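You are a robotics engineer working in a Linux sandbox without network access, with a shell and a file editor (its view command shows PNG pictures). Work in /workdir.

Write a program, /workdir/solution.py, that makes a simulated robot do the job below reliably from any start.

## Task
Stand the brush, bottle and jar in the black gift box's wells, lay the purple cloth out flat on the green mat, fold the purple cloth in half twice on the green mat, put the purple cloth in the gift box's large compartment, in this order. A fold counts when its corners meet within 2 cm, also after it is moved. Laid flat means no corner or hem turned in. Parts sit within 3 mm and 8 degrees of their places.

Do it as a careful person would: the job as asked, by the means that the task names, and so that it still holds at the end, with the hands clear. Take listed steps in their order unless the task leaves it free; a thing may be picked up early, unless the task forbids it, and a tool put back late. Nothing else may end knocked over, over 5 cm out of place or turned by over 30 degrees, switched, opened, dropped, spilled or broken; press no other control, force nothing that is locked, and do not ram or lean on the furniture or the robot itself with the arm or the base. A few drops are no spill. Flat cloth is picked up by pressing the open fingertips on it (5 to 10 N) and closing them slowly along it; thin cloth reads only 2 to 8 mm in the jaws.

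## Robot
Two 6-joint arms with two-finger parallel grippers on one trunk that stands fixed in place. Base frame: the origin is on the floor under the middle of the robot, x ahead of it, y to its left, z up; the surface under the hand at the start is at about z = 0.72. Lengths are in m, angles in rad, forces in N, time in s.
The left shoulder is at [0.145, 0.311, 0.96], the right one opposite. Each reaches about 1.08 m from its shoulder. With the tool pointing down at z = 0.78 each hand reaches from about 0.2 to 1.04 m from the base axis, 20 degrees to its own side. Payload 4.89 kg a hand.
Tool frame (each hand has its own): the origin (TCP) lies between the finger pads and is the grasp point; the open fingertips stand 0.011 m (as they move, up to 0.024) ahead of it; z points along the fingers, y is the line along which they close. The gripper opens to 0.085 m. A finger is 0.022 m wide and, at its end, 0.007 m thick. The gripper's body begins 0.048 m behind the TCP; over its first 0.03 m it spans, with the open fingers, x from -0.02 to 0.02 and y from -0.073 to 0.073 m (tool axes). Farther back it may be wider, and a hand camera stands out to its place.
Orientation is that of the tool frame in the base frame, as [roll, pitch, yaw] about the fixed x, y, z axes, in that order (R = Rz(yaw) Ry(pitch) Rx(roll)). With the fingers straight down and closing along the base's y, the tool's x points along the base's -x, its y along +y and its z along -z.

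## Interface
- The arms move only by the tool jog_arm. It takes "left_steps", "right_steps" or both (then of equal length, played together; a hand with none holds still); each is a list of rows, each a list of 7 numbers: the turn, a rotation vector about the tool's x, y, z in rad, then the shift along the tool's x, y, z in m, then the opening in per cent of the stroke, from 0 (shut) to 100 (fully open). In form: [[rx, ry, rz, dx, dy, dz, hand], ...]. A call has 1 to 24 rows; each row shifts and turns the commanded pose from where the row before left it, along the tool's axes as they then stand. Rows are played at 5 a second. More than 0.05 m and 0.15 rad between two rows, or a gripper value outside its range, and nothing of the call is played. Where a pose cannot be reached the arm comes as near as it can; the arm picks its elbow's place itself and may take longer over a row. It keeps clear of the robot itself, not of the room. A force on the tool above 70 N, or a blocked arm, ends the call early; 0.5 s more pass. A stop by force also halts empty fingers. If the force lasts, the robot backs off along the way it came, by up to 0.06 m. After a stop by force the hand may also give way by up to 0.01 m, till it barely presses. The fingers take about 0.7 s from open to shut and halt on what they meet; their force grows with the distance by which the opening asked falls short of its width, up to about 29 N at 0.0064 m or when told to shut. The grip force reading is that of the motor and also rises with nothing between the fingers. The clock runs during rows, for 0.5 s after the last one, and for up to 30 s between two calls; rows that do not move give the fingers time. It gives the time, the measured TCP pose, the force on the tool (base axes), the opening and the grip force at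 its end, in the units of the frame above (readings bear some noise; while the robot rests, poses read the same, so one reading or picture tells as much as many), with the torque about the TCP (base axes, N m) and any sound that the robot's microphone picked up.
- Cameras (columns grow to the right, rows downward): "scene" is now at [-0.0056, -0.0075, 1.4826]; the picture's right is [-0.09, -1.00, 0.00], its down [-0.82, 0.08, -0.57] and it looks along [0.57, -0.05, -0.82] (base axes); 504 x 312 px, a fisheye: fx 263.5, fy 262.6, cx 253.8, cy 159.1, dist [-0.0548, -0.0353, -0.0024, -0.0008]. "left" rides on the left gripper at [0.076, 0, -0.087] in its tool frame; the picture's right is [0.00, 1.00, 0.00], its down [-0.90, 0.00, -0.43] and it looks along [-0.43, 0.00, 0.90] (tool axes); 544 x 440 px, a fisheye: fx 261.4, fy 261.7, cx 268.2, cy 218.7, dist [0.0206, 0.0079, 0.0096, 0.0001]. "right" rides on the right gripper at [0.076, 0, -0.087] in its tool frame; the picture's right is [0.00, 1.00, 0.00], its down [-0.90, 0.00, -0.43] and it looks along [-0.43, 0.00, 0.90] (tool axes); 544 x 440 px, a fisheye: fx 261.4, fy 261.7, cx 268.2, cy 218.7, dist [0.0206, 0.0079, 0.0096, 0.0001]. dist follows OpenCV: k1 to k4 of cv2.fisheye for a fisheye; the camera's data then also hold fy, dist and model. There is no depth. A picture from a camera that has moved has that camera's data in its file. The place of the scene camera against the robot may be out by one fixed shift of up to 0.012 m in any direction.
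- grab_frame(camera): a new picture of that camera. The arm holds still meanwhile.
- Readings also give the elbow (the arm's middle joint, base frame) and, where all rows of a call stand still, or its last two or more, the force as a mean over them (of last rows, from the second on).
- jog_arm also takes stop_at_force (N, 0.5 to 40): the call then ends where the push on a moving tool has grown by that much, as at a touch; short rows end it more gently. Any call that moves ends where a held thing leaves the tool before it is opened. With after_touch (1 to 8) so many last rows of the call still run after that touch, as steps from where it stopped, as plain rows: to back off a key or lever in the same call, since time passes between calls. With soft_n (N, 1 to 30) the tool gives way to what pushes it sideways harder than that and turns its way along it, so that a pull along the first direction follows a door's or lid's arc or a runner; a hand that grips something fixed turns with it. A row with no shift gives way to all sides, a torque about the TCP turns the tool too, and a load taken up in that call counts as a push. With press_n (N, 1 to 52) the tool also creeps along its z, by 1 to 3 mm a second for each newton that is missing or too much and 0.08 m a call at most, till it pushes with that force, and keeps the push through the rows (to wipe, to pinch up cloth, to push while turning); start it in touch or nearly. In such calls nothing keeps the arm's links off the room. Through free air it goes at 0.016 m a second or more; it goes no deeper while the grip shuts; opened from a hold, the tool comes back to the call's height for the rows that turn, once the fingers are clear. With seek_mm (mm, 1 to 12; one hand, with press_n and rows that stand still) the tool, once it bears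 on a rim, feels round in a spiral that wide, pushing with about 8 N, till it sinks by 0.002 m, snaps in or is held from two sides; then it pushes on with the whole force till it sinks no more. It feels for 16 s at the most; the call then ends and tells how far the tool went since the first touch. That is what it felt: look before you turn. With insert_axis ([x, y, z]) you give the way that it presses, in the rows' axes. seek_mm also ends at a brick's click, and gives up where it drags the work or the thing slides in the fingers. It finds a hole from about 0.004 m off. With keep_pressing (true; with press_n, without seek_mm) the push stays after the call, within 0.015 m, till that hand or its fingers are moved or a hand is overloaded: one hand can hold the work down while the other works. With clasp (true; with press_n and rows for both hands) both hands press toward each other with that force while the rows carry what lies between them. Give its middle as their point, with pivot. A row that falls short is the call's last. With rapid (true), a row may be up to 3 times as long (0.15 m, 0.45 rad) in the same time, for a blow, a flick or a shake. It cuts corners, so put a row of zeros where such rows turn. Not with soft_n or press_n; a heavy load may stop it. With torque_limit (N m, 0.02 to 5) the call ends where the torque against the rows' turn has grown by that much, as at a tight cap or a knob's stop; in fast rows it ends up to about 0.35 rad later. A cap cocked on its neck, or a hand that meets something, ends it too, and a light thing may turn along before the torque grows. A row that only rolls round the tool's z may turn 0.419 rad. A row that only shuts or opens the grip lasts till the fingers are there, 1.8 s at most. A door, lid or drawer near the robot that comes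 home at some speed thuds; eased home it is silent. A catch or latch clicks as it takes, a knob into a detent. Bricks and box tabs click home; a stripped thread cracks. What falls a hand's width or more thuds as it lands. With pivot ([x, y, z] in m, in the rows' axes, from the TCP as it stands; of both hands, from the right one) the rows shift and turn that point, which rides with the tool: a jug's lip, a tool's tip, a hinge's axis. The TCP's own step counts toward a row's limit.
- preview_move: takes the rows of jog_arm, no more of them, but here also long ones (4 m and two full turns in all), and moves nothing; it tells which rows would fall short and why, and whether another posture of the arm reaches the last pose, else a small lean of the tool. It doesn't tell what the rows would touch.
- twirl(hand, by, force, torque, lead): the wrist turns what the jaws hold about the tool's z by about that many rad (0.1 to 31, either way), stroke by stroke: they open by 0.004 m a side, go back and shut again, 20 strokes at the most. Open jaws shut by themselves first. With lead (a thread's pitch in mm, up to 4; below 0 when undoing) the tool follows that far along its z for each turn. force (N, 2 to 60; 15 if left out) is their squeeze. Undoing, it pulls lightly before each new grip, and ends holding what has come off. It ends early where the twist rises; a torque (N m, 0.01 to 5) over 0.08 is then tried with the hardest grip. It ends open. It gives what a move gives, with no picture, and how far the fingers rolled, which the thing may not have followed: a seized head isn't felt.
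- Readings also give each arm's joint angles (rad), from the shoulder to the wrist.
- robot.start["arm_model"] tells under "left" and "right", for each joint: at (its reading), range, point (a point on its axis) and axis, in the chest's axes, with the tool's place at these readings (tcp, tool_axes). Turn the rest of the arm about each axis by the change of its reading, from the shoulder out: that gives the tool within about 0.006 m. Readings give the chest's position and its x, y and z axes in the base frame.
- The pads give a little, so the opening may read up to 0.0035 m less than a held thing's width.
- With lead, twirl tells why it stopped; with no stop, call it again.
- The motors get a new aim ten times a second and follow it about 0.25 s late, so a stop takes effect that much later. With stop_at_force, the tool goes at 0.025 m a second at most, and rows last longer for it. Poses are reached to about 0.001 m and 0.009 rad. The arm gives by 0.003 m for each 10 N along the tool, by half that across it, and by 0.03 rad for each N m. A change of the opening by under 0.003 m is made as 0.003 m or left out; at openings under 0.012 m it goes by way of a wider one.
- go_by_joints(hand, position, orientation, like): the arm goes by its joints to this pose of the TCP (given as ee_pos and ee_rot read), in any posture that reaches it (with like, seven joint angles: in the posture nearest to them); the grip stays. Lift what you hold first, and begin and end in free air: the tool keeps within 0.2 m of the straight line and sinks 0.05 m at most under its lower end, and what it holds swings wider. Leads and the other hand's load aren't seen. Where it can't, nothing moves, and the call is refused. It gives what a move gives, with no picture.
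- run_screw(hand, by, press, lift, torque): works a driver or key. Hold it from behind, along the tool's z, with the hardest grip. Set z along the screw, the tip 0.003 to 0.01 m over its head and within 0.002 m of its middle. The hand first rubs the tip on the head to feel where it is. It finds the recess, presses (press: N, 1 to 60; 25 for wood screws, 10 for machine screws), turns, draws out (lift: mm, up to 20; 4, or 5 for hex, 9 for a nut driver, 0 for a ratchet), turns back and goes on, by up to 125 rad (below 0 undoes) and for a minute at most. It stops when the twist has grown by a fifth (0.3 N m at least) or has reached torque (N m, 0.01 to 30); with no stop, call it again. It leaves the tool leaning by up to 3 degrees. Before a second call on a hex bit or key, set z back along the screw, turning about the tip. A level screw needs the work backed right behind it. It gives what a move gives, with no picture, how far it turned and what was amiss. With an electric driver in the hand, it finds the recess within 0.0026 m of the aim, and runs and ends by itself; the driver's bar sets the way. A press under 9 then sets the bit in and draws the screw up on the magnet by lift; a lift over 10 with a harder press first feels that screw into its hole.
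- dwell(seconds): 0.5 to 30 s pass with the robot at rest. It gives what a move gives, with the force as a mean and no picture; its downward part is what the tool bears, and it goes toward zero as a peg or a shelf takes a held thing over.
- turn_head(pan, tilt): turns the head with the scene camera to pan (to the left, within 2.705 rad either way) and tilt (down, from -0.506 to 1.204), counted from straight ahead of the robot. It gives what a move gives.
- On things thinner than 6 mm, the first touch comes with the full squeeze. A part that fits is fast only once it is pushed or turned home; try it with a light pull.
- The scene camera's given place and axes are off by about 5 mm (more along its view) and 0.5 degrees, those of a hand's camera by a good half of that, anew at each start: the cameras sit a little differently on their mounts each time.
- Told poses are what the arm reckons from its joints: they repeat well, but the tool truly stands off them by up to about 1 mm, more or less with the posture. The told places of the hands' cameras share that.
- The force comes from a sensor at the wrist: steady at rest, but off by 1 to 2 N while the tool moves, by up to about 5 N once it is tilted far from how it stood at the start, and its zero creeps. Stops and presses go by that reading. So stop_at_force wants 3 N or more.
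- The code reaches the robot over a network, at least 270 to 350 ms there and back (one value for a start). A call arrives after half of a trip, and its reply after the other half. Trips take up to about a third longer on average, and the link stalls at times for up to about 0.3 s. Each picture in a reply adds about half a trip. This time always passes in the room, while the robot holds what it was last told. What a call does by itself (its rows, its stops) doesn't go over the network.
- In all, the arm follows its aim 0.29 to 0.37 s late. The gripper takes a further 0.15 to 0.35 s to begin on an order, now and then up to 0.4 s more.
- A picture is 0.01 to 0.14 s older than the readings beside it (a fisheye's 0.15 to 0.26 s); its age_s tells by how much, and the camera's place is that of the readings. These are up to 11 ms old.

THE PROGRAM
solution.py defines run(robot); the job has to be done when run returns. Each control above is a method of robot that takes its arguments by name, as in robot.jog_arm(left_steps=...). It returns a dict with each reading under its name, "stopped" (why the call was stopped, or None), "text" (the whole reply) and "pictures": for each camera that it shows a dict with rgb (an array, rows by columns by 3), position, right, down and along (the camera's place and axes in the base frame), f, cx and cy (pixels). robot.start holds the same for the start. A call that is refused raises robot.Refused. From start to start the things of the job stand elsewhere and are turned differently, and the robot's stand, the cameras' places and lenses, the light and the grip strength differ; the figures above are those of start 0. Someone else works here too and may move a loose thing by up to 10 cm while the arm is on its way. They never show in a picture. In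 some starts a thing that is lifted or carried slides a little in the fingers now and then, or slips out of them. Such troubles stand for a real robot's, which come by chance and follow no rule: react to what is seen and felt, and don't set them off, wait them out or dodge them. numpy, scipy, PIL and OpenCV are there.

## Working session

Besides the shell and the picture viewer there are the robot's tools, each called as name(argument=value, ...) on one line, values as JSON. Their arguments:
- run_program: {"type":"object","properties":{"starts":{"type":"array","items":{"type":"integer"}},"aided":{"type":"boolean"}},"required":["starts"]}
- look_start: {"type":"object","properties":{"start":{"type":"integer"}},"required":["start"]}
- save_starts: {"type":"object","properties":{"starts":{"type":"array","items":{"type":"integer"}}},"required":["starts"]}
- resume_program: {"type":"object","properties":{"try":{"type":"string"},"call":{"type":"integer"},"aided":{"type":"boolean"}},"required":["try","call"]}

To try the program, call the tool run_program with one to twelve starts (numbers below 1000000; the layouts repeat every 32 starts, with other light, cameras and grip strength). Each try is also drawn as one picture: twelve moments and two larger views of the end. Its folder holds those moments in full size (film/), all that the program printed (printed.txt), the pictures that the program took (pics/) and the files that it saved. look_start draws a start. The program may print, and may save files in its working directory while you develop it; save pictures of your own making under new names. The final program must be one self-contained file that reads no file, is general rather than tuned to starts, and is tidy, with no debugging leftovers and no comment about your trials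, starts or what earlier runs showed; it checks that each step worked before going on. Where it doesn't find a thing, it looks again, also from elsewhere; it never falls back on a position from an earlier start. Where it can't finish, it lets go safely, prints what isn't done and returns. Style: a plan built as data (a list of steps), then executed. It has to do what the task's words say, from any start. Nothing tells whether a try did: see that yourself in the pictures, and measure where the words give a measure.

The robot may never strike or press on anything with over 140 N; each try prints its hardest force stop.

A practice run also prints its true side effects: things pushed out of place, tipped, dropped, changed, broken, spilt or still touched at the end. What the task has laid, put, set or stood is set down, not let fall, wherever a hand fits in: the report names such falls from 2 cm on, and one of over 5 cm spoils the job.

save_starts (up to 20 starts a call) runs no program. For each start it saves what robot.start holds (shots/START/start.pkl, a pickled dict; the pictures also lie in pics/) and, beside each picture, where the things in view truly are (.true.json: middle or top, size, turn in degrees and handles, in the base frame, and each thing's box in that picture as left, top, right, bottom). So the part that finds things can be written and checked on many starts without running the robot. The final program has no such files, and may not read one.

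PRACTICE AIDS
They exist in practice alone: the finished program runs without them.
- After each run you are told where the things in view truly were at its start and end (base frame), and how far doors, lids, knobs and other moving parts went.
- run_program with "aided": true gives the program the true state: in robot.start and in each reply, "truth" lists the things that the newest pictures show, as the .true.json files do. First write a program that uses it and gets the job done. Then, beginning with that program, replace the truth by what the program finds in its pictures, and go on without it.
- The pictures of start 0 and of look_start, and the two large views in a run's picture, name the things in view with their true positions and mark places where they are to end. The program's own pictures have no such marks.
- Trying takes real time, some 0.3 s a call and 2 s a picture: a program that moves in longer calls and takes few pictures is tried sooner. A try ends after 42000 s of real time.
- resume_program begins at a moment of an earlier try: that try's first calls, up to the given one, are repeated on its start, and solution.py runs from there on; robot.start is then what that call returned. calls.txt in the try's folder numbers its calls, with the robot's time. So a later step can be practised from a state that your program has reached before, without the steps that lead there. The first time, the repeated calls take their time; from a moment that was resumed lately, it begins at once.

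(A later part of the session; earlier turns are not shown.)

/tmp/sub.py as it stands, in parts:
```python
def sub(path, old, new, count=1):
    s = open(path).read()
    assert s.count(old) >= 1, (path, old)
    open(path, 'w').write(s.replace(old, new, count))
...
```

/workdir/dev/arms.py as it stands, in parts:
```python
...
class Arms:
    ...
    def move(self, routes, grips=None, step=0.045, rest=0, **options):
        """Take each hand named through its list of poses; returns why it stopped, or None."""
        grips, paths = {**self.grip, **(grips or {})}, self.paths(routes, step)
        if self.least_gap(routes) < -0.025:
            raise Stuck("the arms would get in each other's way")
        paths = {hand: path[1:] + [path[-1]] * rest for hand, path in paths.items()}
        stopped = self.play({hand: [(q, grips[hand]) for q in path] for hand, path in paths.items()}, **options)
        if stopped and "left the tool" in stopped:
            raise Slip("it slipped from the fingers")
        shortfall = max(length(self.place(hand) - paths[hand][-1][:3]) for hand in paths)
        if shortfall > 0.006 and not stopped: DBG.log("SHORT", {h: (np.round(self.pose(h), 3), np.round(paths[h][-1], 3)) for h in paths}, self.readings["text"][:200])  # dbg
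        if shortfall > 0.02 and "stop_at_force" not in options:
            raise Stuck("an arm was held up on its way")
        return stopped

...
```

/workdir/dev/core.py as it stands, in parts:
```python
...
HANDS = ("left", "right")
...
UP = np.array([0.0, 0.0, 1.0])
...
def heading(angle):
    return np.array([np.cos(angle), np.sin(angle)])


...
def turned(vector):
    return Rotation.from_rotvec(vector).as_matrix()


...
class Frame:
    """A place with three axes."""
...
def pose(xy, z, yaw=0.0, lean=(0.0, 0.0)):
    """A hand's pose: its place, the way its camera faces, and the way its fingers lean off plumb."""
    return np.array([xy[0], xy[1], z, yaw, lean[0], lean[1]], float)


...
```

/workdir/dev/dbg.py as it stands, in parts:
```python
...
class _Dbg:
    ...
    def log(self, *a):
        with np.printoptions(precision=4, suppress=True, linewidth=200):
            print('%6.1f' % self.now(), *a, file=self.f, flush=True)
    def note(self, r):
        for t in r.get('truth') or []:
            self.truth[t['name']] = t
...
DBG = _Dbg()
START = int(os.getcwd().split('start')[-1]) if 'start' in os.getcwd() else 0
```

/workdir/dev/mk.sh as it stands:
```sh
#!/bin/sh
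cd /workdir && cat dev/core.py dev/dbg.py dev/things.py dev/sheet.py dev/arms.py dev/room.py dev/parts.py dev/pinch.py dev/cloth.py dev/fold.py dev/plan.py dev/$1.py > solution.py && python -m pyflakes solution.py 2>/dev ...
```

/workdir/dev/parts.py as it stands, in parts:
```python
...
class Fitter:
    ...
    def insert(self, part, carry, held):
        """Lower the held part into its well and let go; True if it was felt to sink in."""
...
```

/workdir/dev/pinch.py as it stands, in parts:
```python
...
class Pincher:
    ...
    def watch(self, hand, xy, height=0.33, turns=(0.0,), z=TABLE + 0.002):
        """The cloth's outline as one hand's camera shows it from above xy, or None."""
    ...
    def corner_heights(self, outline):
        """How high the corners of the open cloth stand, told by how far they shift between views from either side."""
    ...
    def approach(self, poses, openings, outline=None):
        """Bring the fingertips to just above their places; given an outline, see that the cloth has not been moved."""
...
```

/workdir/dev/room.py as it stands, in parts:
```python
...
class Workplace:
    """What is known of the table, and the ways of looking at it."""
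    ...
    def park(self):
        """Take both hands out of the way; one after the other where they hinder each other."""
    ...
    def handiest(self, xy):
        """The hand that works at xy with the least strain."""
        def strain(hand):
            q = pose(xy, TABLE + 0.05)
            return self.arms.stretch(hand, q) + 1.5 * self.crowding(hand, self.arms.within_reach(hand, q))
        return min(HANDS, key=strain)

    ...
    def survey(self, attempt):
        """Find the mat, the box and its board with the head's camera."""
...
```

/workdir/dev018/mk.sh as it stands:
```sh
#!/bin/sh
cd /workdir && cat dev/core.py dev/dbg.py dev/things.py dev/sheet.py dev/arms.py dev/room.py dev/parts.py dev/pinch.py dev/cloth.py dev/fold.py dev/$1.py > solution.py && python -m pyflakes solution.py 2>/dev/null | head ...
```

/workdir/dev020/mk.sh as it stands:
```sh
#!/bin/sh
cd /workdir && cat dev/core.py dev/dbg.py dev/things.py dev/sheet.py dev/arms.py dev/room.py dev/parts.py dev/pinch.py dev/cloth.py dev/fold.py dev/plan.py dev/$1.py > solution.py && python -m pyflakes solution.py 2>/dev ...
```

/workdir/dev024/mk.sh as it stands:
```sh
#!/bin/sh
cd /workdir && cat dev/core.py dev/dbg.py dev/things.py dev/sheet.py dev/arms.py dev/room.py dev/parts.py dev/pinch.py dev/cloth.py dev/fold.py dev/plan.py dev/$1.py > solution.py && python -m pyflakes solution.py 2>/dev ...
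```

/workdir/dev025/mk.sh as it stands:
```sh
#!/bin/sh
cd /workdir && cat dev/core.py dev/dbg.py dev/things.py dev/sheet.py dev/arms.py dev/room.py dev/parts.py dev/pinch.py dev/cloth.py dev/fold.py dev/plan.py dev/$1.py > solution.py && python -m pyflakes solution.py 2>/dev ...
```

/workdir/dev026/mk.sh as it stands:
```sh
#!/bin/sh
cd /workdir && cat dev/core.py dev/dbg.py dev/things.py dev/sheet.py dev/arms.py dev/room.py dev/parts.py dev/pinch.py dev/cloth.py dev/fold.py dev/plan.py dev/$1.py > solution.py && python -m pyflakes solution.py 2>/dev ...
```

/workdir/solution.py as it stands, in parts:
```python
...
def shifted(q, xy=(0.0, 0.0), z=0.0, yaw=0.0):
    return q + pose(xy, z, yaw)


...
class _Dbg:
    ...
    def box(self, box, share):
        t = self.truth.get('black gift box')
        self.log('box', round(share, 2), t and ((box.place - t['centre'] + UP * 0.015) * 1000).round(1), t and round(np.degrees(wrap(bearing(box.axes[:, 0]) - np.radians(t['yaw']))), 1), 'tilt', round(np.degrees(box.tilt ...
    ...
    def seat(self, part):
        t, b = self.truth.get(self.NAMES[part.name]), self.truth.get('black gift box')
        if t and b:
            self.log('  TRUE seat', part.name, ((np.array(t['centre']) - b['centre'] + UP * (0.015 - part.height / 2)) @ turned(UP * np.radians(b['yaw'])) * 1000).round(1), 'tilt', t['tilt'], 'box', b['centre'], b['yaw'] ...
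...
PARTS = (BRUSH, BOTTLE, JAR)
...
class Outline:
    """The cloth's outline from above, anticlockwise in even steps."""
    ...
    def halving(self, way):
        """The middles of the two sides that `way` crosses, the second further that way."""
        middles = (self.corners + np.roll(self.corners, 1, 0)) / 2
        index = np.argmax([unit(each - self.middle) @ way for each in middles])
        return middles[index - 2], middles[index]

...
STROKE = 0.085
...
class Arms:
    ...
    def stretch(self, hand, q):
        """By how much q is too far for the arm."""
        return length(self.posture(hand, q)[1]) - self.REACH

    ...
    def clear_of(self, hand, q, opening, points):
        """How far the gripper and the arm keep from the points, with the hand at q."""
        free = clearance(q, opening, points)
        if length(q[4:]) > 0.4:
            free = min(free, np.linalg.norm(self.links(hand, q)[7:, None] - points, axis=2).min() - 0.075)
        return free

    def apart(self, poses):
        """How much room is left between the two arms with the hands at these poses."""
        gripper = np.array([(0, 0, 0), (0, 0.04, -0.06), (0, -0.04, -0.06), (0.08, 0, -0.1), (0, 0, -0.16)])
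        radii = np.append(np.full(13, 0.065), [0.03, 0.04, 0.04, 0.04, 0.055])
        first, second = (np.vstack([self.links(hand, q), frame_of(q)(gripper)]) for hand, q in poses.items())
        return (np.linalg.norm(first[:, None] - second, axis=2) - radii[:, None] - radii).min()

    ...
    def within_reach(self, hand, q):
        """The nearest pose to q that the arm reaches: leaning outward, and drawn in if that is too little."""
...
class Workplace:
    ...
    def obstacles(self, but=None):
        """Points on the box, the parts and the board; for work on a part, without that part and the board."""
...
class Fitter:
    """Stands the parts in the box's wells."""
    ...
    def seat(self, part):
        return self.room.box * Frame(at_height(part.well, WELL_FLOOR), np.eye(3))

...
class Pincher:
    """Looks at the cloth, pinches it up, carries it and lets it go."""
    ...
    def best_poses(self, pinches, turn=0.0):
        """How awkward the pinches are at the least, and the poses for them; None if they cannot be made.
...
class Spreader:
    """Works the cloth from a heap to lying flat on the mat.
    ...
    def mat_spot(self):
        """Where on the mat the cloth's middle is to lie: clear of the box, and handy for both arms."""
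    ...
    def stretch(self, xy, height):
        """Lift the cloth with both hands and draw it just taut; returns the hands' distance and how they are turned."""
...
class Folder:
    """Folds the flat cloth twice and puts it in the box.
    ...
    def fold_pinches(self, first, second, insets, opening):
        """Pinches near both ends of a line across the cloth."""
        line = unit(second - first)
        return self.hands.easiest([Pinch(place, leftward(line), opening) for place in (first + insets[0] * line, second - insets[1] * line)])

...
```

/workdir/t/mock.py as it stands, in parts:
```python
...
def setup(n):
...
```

```bash
cd /workdir; ls -la . ; ls -la --time-style=full-iso dev | tail -40; wc -l solution.py; grep -c "free_fingers\|uncurl" solution.py dev/*.py; df -h /workdir | tail -1
```

```text
total 224
drwxr-xr-x  19 agent agent   4096 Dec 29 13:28 .
drwxr-xr-x  22 root  root    4096 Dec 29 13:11 ..
drwxr-xr-x   2 agent agent   4096 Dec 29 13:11 __pycache__
drwxr-xr-x   3 agent agent   4096 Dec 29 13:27 dev
drwxr-xr-x   3 agent agent   4096 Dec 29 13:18 dev018
drwxr-xr-x   2 agent agent   4096 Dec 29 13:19 dev019
drwxr-xr-x   3 agent agent   4096 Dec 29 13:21 dev020
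drwxr-xr-x   2 agent agent   4096 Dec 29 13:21 dev021
drwxr-xr-x   3 agent agent   4096 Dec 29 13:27 dev022
drwxr-xr-x   2 agent agent   4096 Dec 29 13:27 dev023
drwxr-xr-x   3 agent agent   4096 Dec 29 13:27 dev024
drwxr-xr-x   3 agent agent   4096 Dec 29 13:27 dev025
drwxr-xr-x   3 agent agent   4096 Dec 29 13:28 dev026
drwxr-xr-x   2 agent agent   4096 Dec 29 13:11 pics
drwxr-xr-x 199 agent agent   4096 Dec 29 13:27 runs
drwxr-xr-x  34 agent agent   4096 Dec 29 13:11 shots
-rw-r--r--   1 agent agent 142701 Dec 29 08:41 solution.py
drwxr-xr-x   3 agent agent   4096 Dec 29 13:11 start0
drwxr-xr-x   2 agent agent   4096 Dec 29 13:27 t
drwxr-xr-x   2 agent agent   4096 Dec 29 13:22 v
-rw-r--r--  1 agent agent  5275 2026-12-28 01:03:08.070867992 +0000 base.py
-rw-r--r--  1 agent agent 22200 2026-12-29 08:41:05.216964870 +0000 cloth.py
-rw-r--r--  1 agent agent  7323 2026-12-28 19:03:16.596816313 +0000 core.py
-rw-r--r--  1 agent agent  7649 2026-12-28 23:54:00.779927847 +0000 dbg.py
-rw-r--r--  1 agent agent  1408 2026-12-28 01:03:08.081117044 +0000 e1.py
-rw-r--r--  1 agent agent  1426 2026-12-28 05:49:34.106645268 +0000 e10.py
-rw-r--r--  1 agent agent  1844 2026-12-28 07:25:36.431835915 +0000 e11.py
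-rw-r--r--  1 agent agent  1939 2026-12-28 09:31:46.064155190 +0000 e12.py
-rw-r--r--  1 agent agent   674 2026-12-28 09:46:22.692192165 +0000 e13.py
-rw-r--r--  1 agent agent  1960 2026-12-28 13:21:16.032735984 +0000 e14.py
-rw-r--r--  1 agent agent  2415 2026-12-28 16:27:03.488623619 +0000 e15.py
-rw-r--r--  1 agent agent   726 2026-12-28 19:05:49.708844518 +0000 e16.py
-rw-r--r--  1 agent agent  1046 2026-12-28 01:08:56.922268224 +0000 e2.py
-rw-r--r--  1 agent agent  2271 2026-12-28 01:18:09.422906009 +0000 e3.py
-rw-r--r--  1 agent agent  6278 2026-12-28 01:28:47.710337092 +0000 e4.py
-rw-r--r--  1 agent agent  6318 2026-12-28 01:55:05.077510372 +0000 e5.py
-rw-r--r--  1 agent agent 14031 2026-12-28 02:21:17.363109207 +0000 e6.py
-rw-r--r--  1 agent agent  1824 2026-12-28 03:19:06.703212109 +0000 e7.py
-rw-r--r--  1 agent agent   750 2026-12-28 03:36:16.018296324 +0000 e8.py
-rw-r--r--  1 agent agent  1037 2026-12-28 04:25:06.041044738 +0000 e9.py
-rw-r--r--  1 agent agent 17665 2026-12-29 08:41:05.217294821 +0000 fold.py
-rw-r--r--  1 agent agent  1291 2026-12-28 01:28:47.712504653 +0000 grid.py
-rwxr-xr-x  1 agent agent   314 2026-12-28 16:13:09.633170995 +0000 mk.sh
-rw-r--r--  1 agent agent   686 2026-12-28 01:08:32.134881660 +0000 mont.py
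-rw-r--r--  1 agent agent  1424 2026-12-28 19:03:16.601023216 +0000 off.py
-rw-r--r--  1 agent agent 11661 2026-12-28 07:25:36.331430760 +0000 old13_cloth.py
-rw-r--r--  1 agent agent  6707 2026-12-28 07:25:36.335193403 +0000 old13_fold.py
-rw-r--r--  1 agent agent 10164 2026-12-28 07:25:36.326051846 +0000 old13_pinch.py
drwxr-xr-x  2 agent agent  4096 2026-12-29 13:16:19.097454492 +0000 old16
-rw-r--r--  1 agent agent 18697 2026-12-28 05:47:18.176889114 +0000 old_cloth.py
-rw-r--r--  1 agent agent 10438 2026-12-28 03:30:20.032219583 +0000 old_core.py
-rw-r--r--  1 agent agent  8763 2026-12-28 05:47:18.173598762 +0000 old_pinch.py
-rw-r--r--  1 agent agent  3628 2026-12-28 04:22:40.675372976 +0000 old_sheet.py
-rw-r--r--  1 agent agent 16145 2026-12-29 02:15:34.146578751 +0000 parts.py
-rw-r--r--  1 agent agent 18025 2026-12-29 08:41:05.216641620 +0000 pinch.py
-rw-r--r--  1 agent agent  2799 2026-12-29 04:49:34.401218292 +0000 plan.py
-rw-r--r--  1 agent agent 12719 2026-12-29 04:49:34.399593981 +0000 room.py
-rw-r--r--  1 agent agent  7600 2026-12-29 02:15:34.142769269 +0000 sheet.py
-rw-r--r--  1 agent agent 93275 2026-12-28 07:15:40.519810781 +0000 sol_013.py
-rw-r--r--  1 agent agent 15644 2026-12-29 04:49:34.398252520 +0000 things.py
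2494 solution.py
solution.py:5
dev/aid.py:0
dev/arms.py:0
dev/base.py:0
dev/cloth.py:3
dev/core.py:0
dev/dbg.py:0
dev/e1.py:0
dev/e10.py:0
dev/e11.py:0
dev/e12.py:0
dev/e13.py:0
dev/e14.py:0
dev/e15.py:0
dev/e16.py:0
dev/e2.py:0
dev/e3.py:0
dev/e4.py:0
dev/e5.py:0
dev/e6.py:0
dev/e7.py:0
dev/e8.py:0
dev/e9.py:0
dev/fold.py:0
dev/grid.py:0
dev/mont.py:0
dev/off.py:0
dev/old13_cloth.py:0
dev/old13_fold.py:0
dev/old13_pinch.py:0
dev/old_cloth.py:0
dev/old_core.py:0
dev/old_pinch.py:0
dev/old_sheet.py:0
dev/parts.py:0
dev/pinch.py:2
dev/plan.py:0
dev/room.py:0
dev/sheet.py:0
dev/sol_013.py:0
dev/things.py:0
/dev/vda        252G  8.5G   73G  11% /
```

```bash
cd /workdir; for r in 020 021 022 023 024 025 026; do echo "$r: $(find runs/${r}_* -type f | wc -l) files; logs $(ls runs/${r}_*/log.txt 2>/dev/null | wc -l); sol $(ls runs/${r}_*/solution.py 2>/dev/null | wc -l)"; done; ls -la runs/026_start160 runs/025_start135; for d in dev0*; do echo $d $(ls $d | wc -l); done; ps aux | head -20
```

```text
020: 1628 files; logs 12; sol 12
021: 1813 files; logs 12; sol 12
022: 0 files; logs 0; sol 0
023: 0 files; logs 0; sol 0
024: 0 files; logs 0; sol 0
025: 0 files; logs 0; sol 0
026: 0 files; logs 0; sol 0
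runs/025_start135:
total 12
drwxr-xr-x   3 agent agent 4096 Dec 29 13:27 .
drwxr-xr-x 199 agent agent 4096 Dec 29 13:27 ..
drwxr-xr-x   2 agent agent 4096 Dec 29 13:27 d

runs/026_start160:
total 12
drwxr-xr-x   3 agent agent 4096 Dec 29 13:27 .
drwxr-xr-x 199 agent agent 4096 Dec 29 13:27 ..
drwxr-xr-x   2 agent agent 4096 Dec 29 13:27 d
dev018 38
dev019 11
dev020 41
dev021 40
dev022 1
dev023 0
dev024 1
dev025 1
dev026 42
USER       PID %CPU %MEM    VSZ   RSS TTY      STAT START   TIME COMMAND
root         1  3.9  0.3  62780 12384 ?        S<Ll 13:10   0:41 /process_api --firecracker-init --addr 0.0.0.0:2024 --max-ws-buffer-size 32768 --block-local-connections --log-vsock-port 5002 --control-vsock-port 5001 --listen-vsock-port 2024 --tcp-readiness-only --auth-required
root         2  0.0  0.0      0     0 ?        S    13:10   0:00 [kthreadd]
root         3  0.0  0.0      0     0 ?        S    13:10   0:00 [pool_workqueue_release]
root         4  0.0  0.0      0     0 ?        I<   13:10   0:00 [kworker/R-rcu_gp]
root         5  0.0  0.0      0     0 ?        I<   13:10   0:00 [kworker/R-sync_wq]
root         6  0.0  0.0      0     0 ?        I<   13:10   0:00 [kworker/R-kvfree_rcu_reclaim]
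root         7  0.0  0.0      0     0 ?        I<   13:10   0:00 [kworker/R-slub_flushwq]
root         8  0.0  0.0      0     0 ?        I<   13:10   0:00 [kworker/R-netns]
root        10  0.0  0.0      0     0 ?        I<   13:10   0:00 [kworker/0:0H-kblockd]
root        12  0.0  0.0      0     0 ?        I    13:10   0:00 [kworker/u8:0-ext4-rsv-conversion]
root        13  0.0  0.0      0     0 ?        I<   13:10   0:00 [kworker/R-mm_percpu_wq]
root        14  0.0  0.0      0     0 ?        S    13:10   0:00 [ksoftirqd/0]
root        15  0.0  0.0      0     0 ?        I    13:10   0:00 [rcu_preempt]
root        16  0.0  0.0      0     0 ?        S    13:10   0:00 [rcu_exp_par_gp_kthread_worker/0]
root        17  0.0  0.0      0     0 ?        S    13:10   0:00 [rcu_exp_gp_kthread_worker]
root        18  0.0  0.0      0     0 ?        S    13:10   0:00 [migration/0]
root        19  0.0  0.0      0     0 ?        I<   13:10   0:00 [kworker/R-vmap_drain]
root        20  0.0  0.0      0     0 ?        I<   13:10   0:00 [kworker/R-vmap_drain_helpers]
root        21  0.0  0.0      0     0 ?        S    13:10   0:00 [cpuhp/0]
```

```bash
cd /workdir; du -sh runs shots v t dev* | tail -20; find runs -name '*.pkl' -not -path 'runs/010_*' -not -path 'runs/021_*' -delete; find runs/00* runs/01* -name '*.png' -delete; rm -rf dev018 dev019 dev020 dev022 dev023 dev024 dev025; du -sh runs; tail -c 3200 solution.py | head -5; ls -la t/mock.py t/sub.py dev/dbg.py; diff <(cat dev/core.py dev/dbg.py dev/things.py dev/sheet.py dev/arms.py dev/room.py dev/parts.py dev/pinch.py dev/cloth.py dev/fold.py dev/plan.py) solution.py | grep -v '^>' | head
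```

```text
6.2G	runs
89M	shots
12M	v
904K	t
532K	dev
488K	dev018
136K	dev019
512K	dev020
424K	dev021
8.0K	dev022
4.0K	dev023
8.0K	dev024
8.0K	dev025
532K	dev026
1.4G	runs
.aim.startswith("stand"): index, attempt = index + 1, 0  # dbg
            elif worn_out:
                break
    return aims[index:]

-rw-r--r-- 1 agent agent 7649 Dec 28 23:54 dev/dbg.py
-rw-r--r-- 1 agent agent 6836 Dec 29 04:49 t/mock.py
-rw-r--r-- 1 agent agent  413 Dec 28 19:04 t/sub.py
2433a2434,2494
```

```bash
cd /workdir; cat t/mock.py | sed -n 55,100p
```

```text
    for p in PARTS: room.parts[p.name]=Fitter(room).seat(p)
    h=SIDE/2; sq=[(h,h),(-h,h),(-h,-h),(h,-h)]; sg=1 if room.box_hand=='left' else -1
    script=[lambda xy:poly(np.array(T['purple cloth']['centre'][:2]),[(0.1,0),(0,0.06),(-0.07,0),(0,-0.08)],room)]*2+[
      lambda xy:poly(xy,[(0,-0.3*sg),(0.06,-0.05*sg),(0,0.03*sg),(-0.06,-0.05*sg)],room),
      lambda xy:poly(xy,[(-0.06,0),(0.14,-0.19),(0.14,0.19)],room),
      lambda xy:poly(xy,[(h,0.1),(-h,0.1),(-h,-0.1),(h,-0.1)],room),
      lambda xy:poly(xy,[(0.1,h),(-0.13,h),(-0.13,-h),(0.1,-h)],room),
      ] if os.environ.get('FULL') else [lambda xy:poly(S.work_spot(),sq,room)]*2
    def rect(xy,lead,a,b):
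        P=np.array([xy+lead*a*i+leftward(lead)*b*j for i,j in ((1,1),(-1,1),(-1,-1),(1,-1))]); return Outline(np.vstack([np.linspace(p,q,40,endpoint=False) for p,q in zip(P,np.roll(P,-1,0))]),False)
    def cloth_outline(views,near,*a,**k):
        xy=np.array(near[:2])
        if len(F.folds)==2: return rect(xy,F.folds[1],h/2,h/2)
        if len(F.folds)==1: return rect(xy,F.folds[0],h/2,h)
        return script.pop(0)(xy) if script else poly(xy,sq,room)
    marks=[]
    DBG.heights=lambda *a:None; Pincher.corner_heights=(lambda f:lambda s,o:f(s,o)*0)(Pincher.corner_heights)
    def log(*a):
        if a[0]=='TROUBLE': print('   ',n,a[1],[f.name for f in traceback.extract_tb(a[1].__traceback__)])
        elif os.environ.get('L') and isinstance(a[0],str) and a[0].strip() in ('uncurl','lean','laying','slide','iron','take fold','stowing','stow hand','pat'):
            with np.printoptions(precision=2,suppress=True): print(*a)
    DBG.log=log
    def mark(t): marks.append('%s %.3f %.2f'%(t,r.worst[0],r.lean)); r.worst=(9,); r.lean=0
    st=Pincher.still_there; Pincher.still_there=lambda s,*a: st(s,*a) or True; room.find_box=lambda h:None; hr=F.hem_reaches; F.hem_reaches=lambda h:(hr(h),[0.13])[1]
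    try:
        V.update(variant(int(os.environ.get('K',n)))); V["cap"]=1e9; S.lay_flat(0); o=H.find(); mark('flat')
        for i in range(4): S.iron(o,i); S.crimp(o,i); S.uncurl(o,i); o=H.find()
        mark("iron"); S.turn_over(o); mark("over"); H.seen_at=S.mat_spot(); F.fold_once(0); mark('f1'); F.fold_again(0); mark('f2'); F.even_up(0); mark('even'); F.stow(0); mark('stow'); res='ok'
    except Trouble as t: res=str(t)+str([f.name for f in traceback.extract_tb(t.__traceback__)])
    except IndexError: res='script ran out'
    Pincher.still_there=st
    print(n,res,len(script),'t',round(r.r['t']),' | '.join(marks),'short',round(r.short,3),'work',S.work_spot().round(2),'mat',room.mat.round(2),S.mat_spot().round(2),round(time.time()-t0))
```

```bash
cd /workdir; find runs -type f -printf '%s %p\n' | awk '{split($2,a,"/"); s[substr(a[2],1,3)]+=$1} END{for(k in s) print k, int(s[k]/1e6)}' | sort | tr '\n' ' '; find runs/020_* runs/021_* -name '*.pkl' -delete;  find runs/020_* runs/021_* -name '*.png' -delete; du -sh runs
tail -n +2434 solution.py > dev/e21.py
cat > t/s179.py <<'E'
import sys; sys.argv=['x']
s=open('/workdir/t/mock.py').read().split("if __name__=='__main__':")[0]; exec(compile(s,'mock','exec'))
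T,r,room=setup(19); H=Pincher(room); F=Folder(H); S=Spreader(H)
for p in PARTS: room.parts[p.name]=Fitter(room).seat(p)
P=np.array([[0.906,-0.503],[0.892,-0.214],[0.602,-0.221],[0.616,-0.507]])
o=Outline(np.vstack([np.linspace(p,q,40,endpoint=False) for p,q in zip(P,np.roll(P,-1,0))]),False)
np.set_printoptions(precision=3,suppress=True,linewidth=200)
print(room.box.place, room.mat, S.mat_spot())
for way in (room.out, room.left):
    pin=F.fold_pinches(*o.halving(way),(0.02,0.02),0.046); c,poses=H.best_poses(pin)
    print(way,c,poses)
    if poses:
        print('gap',room.arms.apart(poses),[room.arms.stretch(h,q) for h,q in poses.items()])
        ob=room.obstacles()
        hs={hand: next((z for z in (0.07, 0.1) if room.arms.clear_of(hand, shifted(q, z=z), STROKE, ob) > 0.008), 0.13) for hand, q in poses.items()}
        up={h:room.arms.within_reach(h,shifted(q,z=hs[h])) for h,q in poses.items()}
        print(hs,up,room.arms.apart(up))
E
python t/s179.py
```

```text
004 0 005 0 006 0 007 0 008 0 009 0 010 268 011 0 012 1 013 1 014 0 015 0 016 1 017 0 018 1 019 1 020 65 021 1112 272M	runs
[ 0.73  -0.039  0.728] [ 0.81 -0.36] [ 0.76 -0.36]
[ 1. -0.] 0.9499580314021563 {'left': array([ 0.619, -0.364,  0.744,  0.019,  0.52 ,  0.01 ]), 'right': array([ 0.879, -0.359,  0.741,  0.019,  0.   ,  0.   ])}
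gap 0.055688524510023485 [-0.0034688334818794297, -0.08892800303605974]
{'left': 0.07, 'right': 0.07} {'left': array([ 0.619, -0.364,  0.814,  0.019,  0.52 ,  0.01 ]), 'right': array([ 0.879, -0.359,  0.811,  0.019,  0.   ,  0.   ])} 0.033232345055565826
[0. 1.] 0.6104274706130778 {'right': array([ 0.76 , -0.485,  0.741, -1.522,  0.   ,  0.   ]), 'left': array([ 0.748, -0.232,  0.743, -1.522,  0.014, -0.28 ])}
gap 0.11848282553314762 [-0.20899081580973067, -0.00814027344041901]
{'right': 0.07, 'left': 0.07} {'right': array([ 0.76 , -0.485,  0.811, -1.522,  0.   ,  0.   ]), 'left': array([ 0.748, -0.232,  0.813, -1.522,  0.014, -0.28 ])} 0.11848282553314762
```

```bash
cd /workdir; cat > dev/e22.py <<'E'

V = {}


def square(middle, turn):
    P = np.array([middle + 0.145 * np.sqrt(2) * heading(turn + np.pi / 4 + k * np.pi / 2) for k in range(4)])
    return Outline(np.vstack([np.linspace(p, q, 40, endpoint=False) for p, q in zip(P, np.roll(P, -1, 0))]), False)


def run(robot):
    try:
        room = Workplace(robot)
        DBG.arms = arms = room.arms; DBG.note(robot.start)
        room.survey(0)
        b = DBG.truth['black gift box']
        room.box = Frame(np.array(b['centre']) - UP * 0.015, turned(UP * np.radians(b['yaw'])))
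        for p in PARTS: room.parts[p.name] = Fitter(room).seat(p)
        H = Pincher(room); F = Folder(H); S = Spreader(H); rng = np.random.default_rng(START)
        for k in range(5):
            o = square(np.array([0.754, -0.361]), 0.045) if k == 0 and START == 179 else square(S.mat_spot() + rng.uniform(-0.02, 0.02, 2), rng.uniform(-0.15, 0.15))
            H.watch(room.handiest(o.middle), o.middle, 0.28)
            pin = F.fold_pinches(*o.halving(room.out), (0.02, 0.02), 0.046); c, poses = H.best_poses(pin)
            DBG.log("TRY", o.middle, round(c, 2), poses)
            if poses:
                try:
                    H.approach(poses, dict.fromkeys(poses, 0.046))
                    DBG.log("   ok", round(arms.apart({h: arms.pose(h) for h in HANDS}), 3))
                except Trouble as t:
                    DBG.log("   TROUBLE", t, round(arms.apart({h: arms.pose(h) for h in HANDS}), 3), [arms.pose(h) for h in HANDS], arms.readings["text"], [f.name for f in traceback.extract_tb(t.__traceback__)])
            room.park()
    except Exception:
        DBG.log(traceback.format_exc()); print('crash')
E
sh dev/mk.sh e22
```

```text
(no output)
```

run_program(starts=[179,147,176,162], aided=true)

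```text
start 179: the program ran to its end; ended at 137 s after 40 calls; force stops 0; side effects: none; picture: runs/027_start179/film.png
truly, at the start (base frame, m): black gift box middle [0.73, -0.039, 0.743], turned 92.0 degrees; velvet brush middle [0.917, -0.118, 0.743], turned -169.0 degrees; cleaner bottle middle [0.937, 0.0, 0.766], turned 154.0 degrees; stylus gel jar middle [0.9, 0.094, 0.74], turned -51.0 degrees; purple cloth middle [0.58, -0.675, 0.74], its own corners [[0.721, -0.648, 0.727], [0.583, -0.673, 0.721], [0.52, -0.789, 0.721], [0.568, -0.591, 0.721]], 29% lying open; green mat top [0.81, -0.36, 0.72], turned 90.0 degrees; gift box's large compartment top [0.731, -0.084, 0.732], turned 92.0 degrees; paperback book middle [0.578, 0.53, 0.93], turned 90.0 degrees; paperback book middle [0.583, 0.532, 0.906], turned 94.0 degrees; paperback book middle [0.578, 0.527, 0.879], turned 91.0 degrees; paperback book middle [0.578, 0.528, 0.852], turned 91.0 degrees; orange t-shirt middle [0.509, 0.252, 0.752], its own corners (two of the hem, then the upper outer ends) [[0.505, 0.331, 0.721], [0.513, 0.259, 0.721], [0.411, 0.203, 0.721], [0.586, 0.307, 0.721]], the middle of its top edge [0.487, 0.168, 0.725], 20% lying open
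truly, at the end (base frame, m): black gift box middle [0.73, -0.039, 0.743], turned 92.0 degrees; velvet brush middle [0.917, -0.118, 0.743], turned -169.0 degrees; cleaner bottle middle [0.937, 0.0, 0.766], turned 154.0 degrees; stylus gel jar middle [0.9, 0.094, 0.74], turned -51.0 degrees; purple cloth middle [0.58, -0.675, 0.74], its own corners [[0.721, -0.648, 0.727], [0.583, -0.673, 0.721], [0.52, -0.789, 0.721], [0.568, -0.591, 0.721]], 29% lying open; green mat top [0.81, -0.36, 0.72], turned 90.0 degrees; gift box's large compartment top [0.731, -0.084, 0.732], turned 92.0 degrees; paperback book middle [0.578, 0.53, 0.93], turned 90.0 degrees; paperback book middle [0.583, 0.532, 0.906], turned 94.0 degrees; paperback book middle [0.578, 0.527, 0.879], turned 91.0 degrees; paperback book middle [0.578, 0.528, 0.852], turned 91.0 degrees

start 147: the program ran to its end; ended at 169 s after 53 calls; force stops 0; side effects: none; picture: runs/027_start147/film.png
truly, at the start (base frame, m): black gift box middle [0.73, -0.039, 0.743], turned 92.0 degrees; velvet brush middle [0.917, -0.118, 0.743], turned -169.0 degrees; cleaner bottle middle [0.937, 0.0, 0.766], turned 154.0 degrees; stylus gel jar middle [0.9, 0.094, 0.74], turned -51.0 degrees; purple cloth middle [0.58, -0.675, 0.74], its own corners [[0.721, -0.648, 0.727], [0.583, -0.673, 0.721], [0.52, -0.789, 0.721], [0.568, -0.591, 0.721]], 29% lying open; green mat top [0.81, -0.36, 0.72], turned 90.0 degrees; gift box's large compartment top [0.731, -0.084, 0.732], turned 92.0 degrees; care set board middle [0.801, 0.002, 0.724], turned 99.0 degrees; orange t-shirt middle [0.509, 0.252, 0.752], its own corners (two of the hem, then the upper outer ends) [[0.505, 0.331, 0.721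], [0.513, 0.259, 0.721], [0.411, 0.203, 0.721], [0.586, 0.307, 0.721]], the middle of its top edge [0.487, 0.168, 0.725], 20% lying open
truly, at the end (base frame, m): black gift box middle [0.73, -0.039, 0.743], turned 92.0 degrees; velvet brush middle [0.917, -0.118, 0.743], turned -169.0 degrees; cleaner bottle middle [0.937, 0.0, 0.766], turned 154.0 degrees; stylus gel jar middle [0.9, 0.094, 0.74], turned -51.0 degrees; purple cloth middle [0.58, -0.675, 0.74], its own corners [[0.721, -0.648, 0.727], [0.583, -0.673, 0.721], [0.52, -0.789, 0.721], [0.568, -0.591, 0.721]], 29% lying open; green mat top [0.81, -0.36, 0.72], turned 90.0 degrees; gift box's large compartment top [0.731, -0.084, 0.732], turned 92.0 degrees; paperback book middle [0.578, 0.53, 0.93], turned 90.0 degrees; paperback book middle [0.583, 0.532, 0.906], turned 94.0 degrees; paperback book middle [0.578, 0.527, 0.879], turned 91.0 degrees; paperback book middle [0.578, 0.528, 0.852], turned 91.0 degrees

start 176: the program ran to its end; ended at 120 s after 37 calls; force stops 0; side effects: none; picture: runs/027_start176/film.png
truly, at the start (base frame, m): black gift box middle [0.723, -0.01, 0.743], turned 82.0 degrees; velvet brush middle [0.87, -0.178, 0.743], turned -118.0 degrees; cleaner bottle middle [0.918, 0.026, 0.766], turned 174.0 degrees; stylus gel jar middle [0.91, 0.099, 0.74], turned 37.0 degrees; purple cloth middle [0.451, -0.755, 0.737], its own corners [[0.579, -0.744, 0.722], [0.472, -0.747, 0.721], [0.356, -0.854, 0.721], [0.448, -0.664, 0.721]], 30% lying open; green mat top [0.76, -0.41, 0.72], turned 90.0 degrees; gift box's large compartment top [0.717, -0.054, 0.732], turned 82.0 degrees; orange t-shirt middle [0.459, 0.202, 0.752], its own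 corners (two of the hem, then the upper outer ends) [[0.455, 0.281, 0.721], [0.463, 0.209, 0.721], [0.361, 0.153, 0.721], [0.536, 0.257, 0.721]], the middle of its top edge [0.437, 0.118, 0.725], 20% lying open; care set board middle [0.778, -0.018, 0.724], turned 82.0 degrees
truly, at the end (base frame, m): black gift box middle [0.723, -0.01, 0.743], turned 82.0 degrees; velvet brush middle [0.87, -0.178, 0.743], turned -118.0 degrees; cleaner bottle middle [0.918, 0.026, 0.766], turned 174.0 degrees; stylus gel jar middle [0.91, 0.099, 0.74], turned 37.0 degrees; purple cloth middle [0.451, -0.755, 0.737], its own corners [[0.579, -0.744, 0.722], [0.472, -0.747, 0.721], [0.356, -0.854, 0.721], [0.448, -0.664, 0.721]], 30% lying open; green mat top [0.76, -0.41, 0.72], turned 90.0 degrees; gift box's large compartment top [0.717, -0.054, 0.732], turned 82.0 degrees; paperback book middle [0.528, 0.48, 0.93], turned 90.0 degrees; paperback book middle [0.533, 0.482, 0.906], turned 94.0 degrees; paperback book middle [0.528, 0.477, 0.879], turned 91.0 degrees; paperback book middle [0.528, 0.478, 0.852], turned 91.0 degrees

start 162: the program ran to its end; ended at 140 s after 46 calls; force stops 0; side effects: none; picture: runs/027_start162/film.png
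truly, at the start (base frame, m): black gift box middle [0.751, 0.199, 0.743], turned -89.0 degrees; velvet brush middle [0.921, -0.079, 0.743], turned -91.0 degrees; cleaner bottle middle [0.915, 0.138, 0.766], turned 170.0 degrees; stylus gel jar middle [0.907, 0.207, 0.74], turned 146.0 degrees; purple cloth middle [0.583, -0.651, 0.74], its own corners [[0.691, -0.626, 0.721], [0.602, -0.651, 0.721], [0.52, -0.732, 0.721], [0.613, -0.59, 0.75]], 18% lying open; green mat top [0.81, -0.31, 0.72], turned 90.0 degrees; gift box's large compartment top [0.751, 0.244, 0.732], turned -89.0 degrees; orange t-shirt middle [0.509, 0.302, 0.752], its own corners (two of the hem, then the upper outer ends) [[0.505, 0.381, 0.721], [0.513, 0.309, 0.721], [0.411, 0.253, 0.721], [0.586, 0.357, 0.721]], the middle of its top edge [0.487, 0.218, 0.725], 20% lying open; care set board middle [0.835, 0.074, 0.724], turned 88.0 degrees; paperback book middle [0.578, 0.58, 0.93], turned 90.0 degrees
truly, at the end (base frame, m): black gift box middle [0.751, 0.199, 0.743], turned -89.0 degrees; velvet brush middle [0.921, -0.079, 0.743], turned -91.0 degrees; cleaner bottle middle [0.915, 0.138, 0.766], turned 170.0 degrees; stylus gel jar middle [0.907, 0.207, 0.74], turned 146.0 degrees; purple cloth middle [0.583, -0.651, 0.74], its own corners [[0.691, -0.626, 0.721], [0.602, -0.651, 0.721], [0.52, -0.732, 0.721], [0.613, -0.59, 0.75]], 18% lying open; green mat top [0.81, -0.31, 0.72], turned 90.0 degrees; gift box's large compartment top [0.751, 0.244, 0.732], turned -89.0 degrees; paperback book middle [0.578, 0.58, 0.93], turned 90.0 degrees; paperback book middle [0.583, 0.582, 0.906], turned 94.0 degrees; paperback book middle [0.578, 0.577, 0.879], turned 91.0 degrees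; paperback book middle [0.578, 0.578, 0.852], turned 91.0 degrees; orange t-shirt middle [0.509, 0.302, 0.752], its own corners (two of the hem, then the upper outer ends) [[0.505, 0.381, 0.721], [0.513, 0.309, 0.721], [0.411, 0.253, 0.721], [0.586, 0.357, 0.721]], the middle of its top edge [0.487, 0.218, 0.725], 20% lying open
```

```bash
cd /workdir; ls runs | tail -4; for d in runs/027_*; do echo $d; cut -c1-1500 $d/log.txt; done
```

```text
027_start147
027_start162
027_start176
027_start179
runs/027_start147
  10.9 mat [ 0.808 -0.346] out [ 1. -0.] box 0.7170318365097046 [ 0.728 -0.036  0.728]
  17.2 TRY [ 0.7776 -0.3547] 1.15 {'left': array([ 0.6388, -0.3603,  0.743 ,  0.0399,  0.7194,  0.0287]), 'right': array([ 0.9025, -0.3497,  0.741 ,  0.0399,  0.    ,  0.    ])}
  31.0    ok 0.074
  36.9 SHORT {'left': (array([ 0.594, -0.021,  0.947,  0.023,  0.482,  0.006]), array([0.5 , 0.42, 1.18, 0.  , 0.  , 0.  ])), 'right': (array([ 0.768, -0.582,  0.98 ,  0.028,  0.002,  0.004]), array([ 0.5  , -0.796,  1.18 ,  0.   ,  0.   ,  0.   ]))} t: 36.9
left_ee_pos: [0.5935, -0.0206, 0.9467]
left_ee_rot: [-3.136, 0.482, -3.117]
left_force: [-1.0, -1.0, 1.1]
left_mean force: [-1.1, -0.57, 1.03]
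left_moment: [0.12, -0.04, 0.08]
left_opening: 0.
  60.9 TRY [ 0.76  -0.355] 0.69 {'left': array([ 0.6279, -0.3464,  0.7435, -0.0652,  0.3592, -0.0234]), 'right': array([ 0.8847, -0.3631,  0.741 , -0.0652,  0.    ,  0.    ])}
  74.6    ok 0.044
  89.5 TRY [ 0.742  -0.3582] 0.79 {'left': array([ 0.6097, -0.3542,  0.7435, -0.0298,  0.3598, -0.0107]), 'right': array([ 0.8669, -0.3619,  0.741 , -0.0298,  0.    ,  0.    ])}
 103.1    ok 0.044
 118.0 TRY [ 0.7413 -0.3628] 0.39 {'left': array([ 0.6113, -0.3481,  0.7432, -0.1125,  0.2782, -0.0314]), 'right': array([ 0.8655, -0.3768,  0.741 , -0.1125,  0.    ,  0.    ])}
 131.6    ok 0.05
 146.1 TRY [ 0.7382 -0.386 ] 0.52 {'left': array([ 0.6061, -0.3686,  0.7436, -0.1309,  0.3966, -0.0522]), 'right': array([ 0.8621, -0.4023,  0.741 , -0.1309,  0.    ,  0.    ])}
 160.0    ok 0.063
runs/027_start162
  10.3 mat [ 0.79  -0.298] out [ 1. -0.] box 0.754269003868103 [0.735 0.187 0.728]
  16.2 TRY [ 0.7354 -0.2887] 0.59 {'left': array([ 0.6105, -0.2941,  0.741 ,  0.0435,  0.    ,  0.    ]), 'right': array([ 0.8603, -0.2832,  0.741 ,  0.0435,  0.    ,  0.    ])}
  27.4    ok 0.015
  40.7 TRY [ 0.765  -0.2978] 0.74 {'left': array([ 0.6368, -0.3015,  0.7425,  0.0284,  0.1599,  0.0045]), 'right': array([ 0.89  , -0.2943,  0.741 ,  0.0284,  0.    ,  0.    ])}
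  54.0    ok 0.018
  66.9 TRY [ 0.7422 -0.2895] 0.65 {'left': array([ 0.6164, -0.2938,  0.7414,  0.0338,  0.04  ,  0.0014]), 'right': array([ 0.8671, -0.2853,  0.741 ,  0.0338,  0.    ,  0.    ])}
  80.0    ok 0.017
  93.4 TRY [ 0.7561 -0.2897] 0.92 {'left': array([ 0.6291, -0.301 ,  0.7422,  0.0889,  0.1195,  0.0107]), 'right': array([ 0.8806, -0.2786,  0.741 ,  0.0889,  0.    ,  0.    ])}
 106.4    ok 0.007
 121.5 TRY [ 0.7393 -0.2585] 0.27 {'left': array([ 0.6155, -0.2415,  0.741 , -0.1364,  0.    ,  0.    ]), 'right': array([ 0.8632, -0.2755,  0.741 , -0.1364,  0.    ,  0.    ])}
 132.1    ok 0.02
runs/027_start176
  10.9 mat [ 0.756 -0.394] out [ 1. -0.] box 0.7553398013114929 [ 0.711 -0.004  0.728]
  16.9 TRY [ 0.7349 -0.3881] inf None
  27.7 TRY [ 0.7333 -0.3611] 0.69 {'left': array([ 0.6018, -0.3556,  0.7434, -0.0421,  0.3197, -0.0135]), 'right': array([ 0.8582, -0.3664,  0.741 , -0.0421,  0.    ,  0.    ])}
  40.8    ok 0.044
  55.8 TRY [ 0.7313 -0.3867] 0.58 {'left': array([ 0.5978, -0.3752,  0.7437, -0.0862,  0.4384, -0.0379]), 'right': array([ 0.8558, -0.3975,  0.741 , -0.0862,  0.    ,  0.    ])}
  69.8    ok 0.062
  84.6 TRY [ 0.7263 -0.3794] 0.94 {'left': array([ 0.5883, -0.3854,  0.7432,  0.0435,  0.6794,  0.0296]), 'right': array([ 0.8512, -0.3739,  0.741 ,  0.0435,  0.    ,  0.    ])}
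  98.9    ok 0.089
 114.1 TRY [ 0.7063 -0.3891] inf None
runs/027_start179
  10.1 mat [ 0.814 -0.358] out [ 1. -0.] box 0.7369357943534851 [ 0.729 -0.043  0.728]
  15.1 TRY [ 0.754 -0.361] 0.89 {'left': array([ 0.6173, -0.3672,  0.7435,  0.045 ,  0.5994,  0.027 ]), 'right': array([ 0.8789, -0.3554,  0.741 ,  0.045 ,  0.    ,  0.    ])}
  28.8    ok 0.06
  44.3 TRY [ 0.8057 -0.3704] inf None
  55.2 TRY [ 0.7741 -0.3786] 0.68 {'left': array([ 0.6388, -0.364 ,  0.7436, -0.1074,  0.5568, -0.0601]), 'right': array([ 0.8984, -0.392 ,  0.741 , -0.1074,  0.    ,  0.    ])}
  69.2    ok 0.068
  84.3 TRY [ 0.7818 -0.3729] 1.08 {'left': array([ 0.643 , -0.3684,  0.743 , -0.0322,  0.7196, -0.0232]), 'right': array([ 0.9068, -0.3769,  0.741 , -0.0322,  0.    ,  0.    ])}
  98.8    ok 0.082
 114.1 TRY [ 0.8072 -0.3907] 1.73 {'left': array([ 0.6681, -0.3699,  0.7422, -3.29  ,  0.8308, -0.1242]), 'right': array([ 0.9308, -0.4092,  0.741 , -0.1484,  0.    ,  0.    ])}
 126.0 SHORT {'left': (array([ 0.664, -0.304,  0.861, -3.296,  0.826, -0.127]), array([ 0.668, -0.37 ,  0.812, -3.29 ,  0.831, -0.124])), 'right': (array([ 0.931, -0.464,  0.859, -0.142, -0.002, -0.001]), array([ 0.931, -0.409,  0.811, -0.148,  0.   ,  0.   ]))} t: 126.0
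left_ee_pos: [0.6636, -0.3041, 0.8606]
left_ee_rot: [-3.14, -0.836, -0.155]
left_force: [2.5, -0.2, 2.1]
left_moment: [0.06, 0.44, -0.01]
left_opening: 0.0851
left_grasp_force: 0.0
left_joint
 126.0    TROUBLE an arm was held up on its way 0.037 [array([ 0.6636, -0.3041,  0.8606, -3.2959,  0.8263, -0.1273]), array([ 0.9309, -0.4645,  0.859 , -0.1416, -0.0022, -0.0013])] t: 126.0
left_ee_pos: [0.6636, -0.3041, 0.8606]
left_ee_rot: [-3.14, -0.836, -0.155]
left_force: [2.5, -0.2, 2.1]
left_moment: [0.06, 0.44, -0.01]
left_opening: 0.0851
left_grasp_force: 0.0
left_joint angles: [0.857, 1.124, 0.0, 0.937, 2.761, 2.072, -2.625]
left_elbow: [0.306, 0.1259, 1.1429]
left hand out of reach, approached as far as the arm can: row 16 (row 16: the arm would meet the other arm; short by 0.028 m and 0.0 rad)
right_ee_pos: [0.9309, -0.4645, 0.859]
right_ee_rot: [-3.14, -0.002, 3.0]
right_force: [-0.1, 0.4, 0.4]
right_moment: [-0.05, -0.01, 0.01]
right_opening: 0.0851
right_grasp_force: 0.1
right_joint angles: [-0.204, 1.079, 0.0, 0.646, 1.723, 1.573, -0.065]
right_elbow: [0.428, -0.489, 1.1611]
right hand out of reach, approached as far as the arm can: row 16 (row 16: the arm would meet the other arm; short by 0.016 m and 0.0 rad)
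left joints allow a turn about the tool's z of: [0.349, -5.585]
right joints allow a turn about the tool's z of: [2.967, -2.967]
chest position: [-0.0001, 0.0001, 0.96]
chest axes: [[1.0, 0.0, 0.0001], [0.0, 1.0, -0.0001], [-0.0001, 0.0001, 1.0]]
head pan, tilt: [0.0, 0.922] ['run', 'approach', 'bring', 'move']
```

```bash
cd /workdir; python - <<'E'
import sys; sys.path.insert(0,'t')
from sub import *
sub('dev/arms.py','self.readings["text"][:200])','round(self.apart({h: self.pose(h) for h in HANDS}), 3), [l for l in self.readings["text"].split("\\n") if "short" in l or "reach" in l or "block" in l])')
sub('dev/e22.py','''            o = square(np.array([0.754, -0.361]), 0.045) if k == 0 and START == 179 else square(S.mat_spot() + rng.uniform(-0.02, 0.02, 2), rng.uniform(-0.15, 0.15))
            H.watch(room.handiest(o.middle), o.middle, 0.28)
''','''            o = square(np.array([0.7776, -0.3547]), 0.04) if k == 0 and START == 147 else square(np.array([0.754, -0.361]) + rng.uniform(-0.004, 0.004, 2), 0.045 + rng.uniform(-0.02, 0.02))
            H.watch(room.handiest(o.middle), o.middle, 0.33); H.corner_heights(o)
''')
sub('dev/e22.py','arms.readings["text"], ','')
sub('dev/e22.py','        H = Pincher(room)','        room.mat = np.array([0.81, -0.36]); room.out = np.array([1.0, 0.0]); room.left = room.to_box = np.array([0.0, 1.0]); DBG.heights = lambda *a: None\n        H = Pincher(room)')
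sub('dev/e22.py','range(5)','range(4)')
E
sh dev/mk.sh e22
```

```text
(no output)
```

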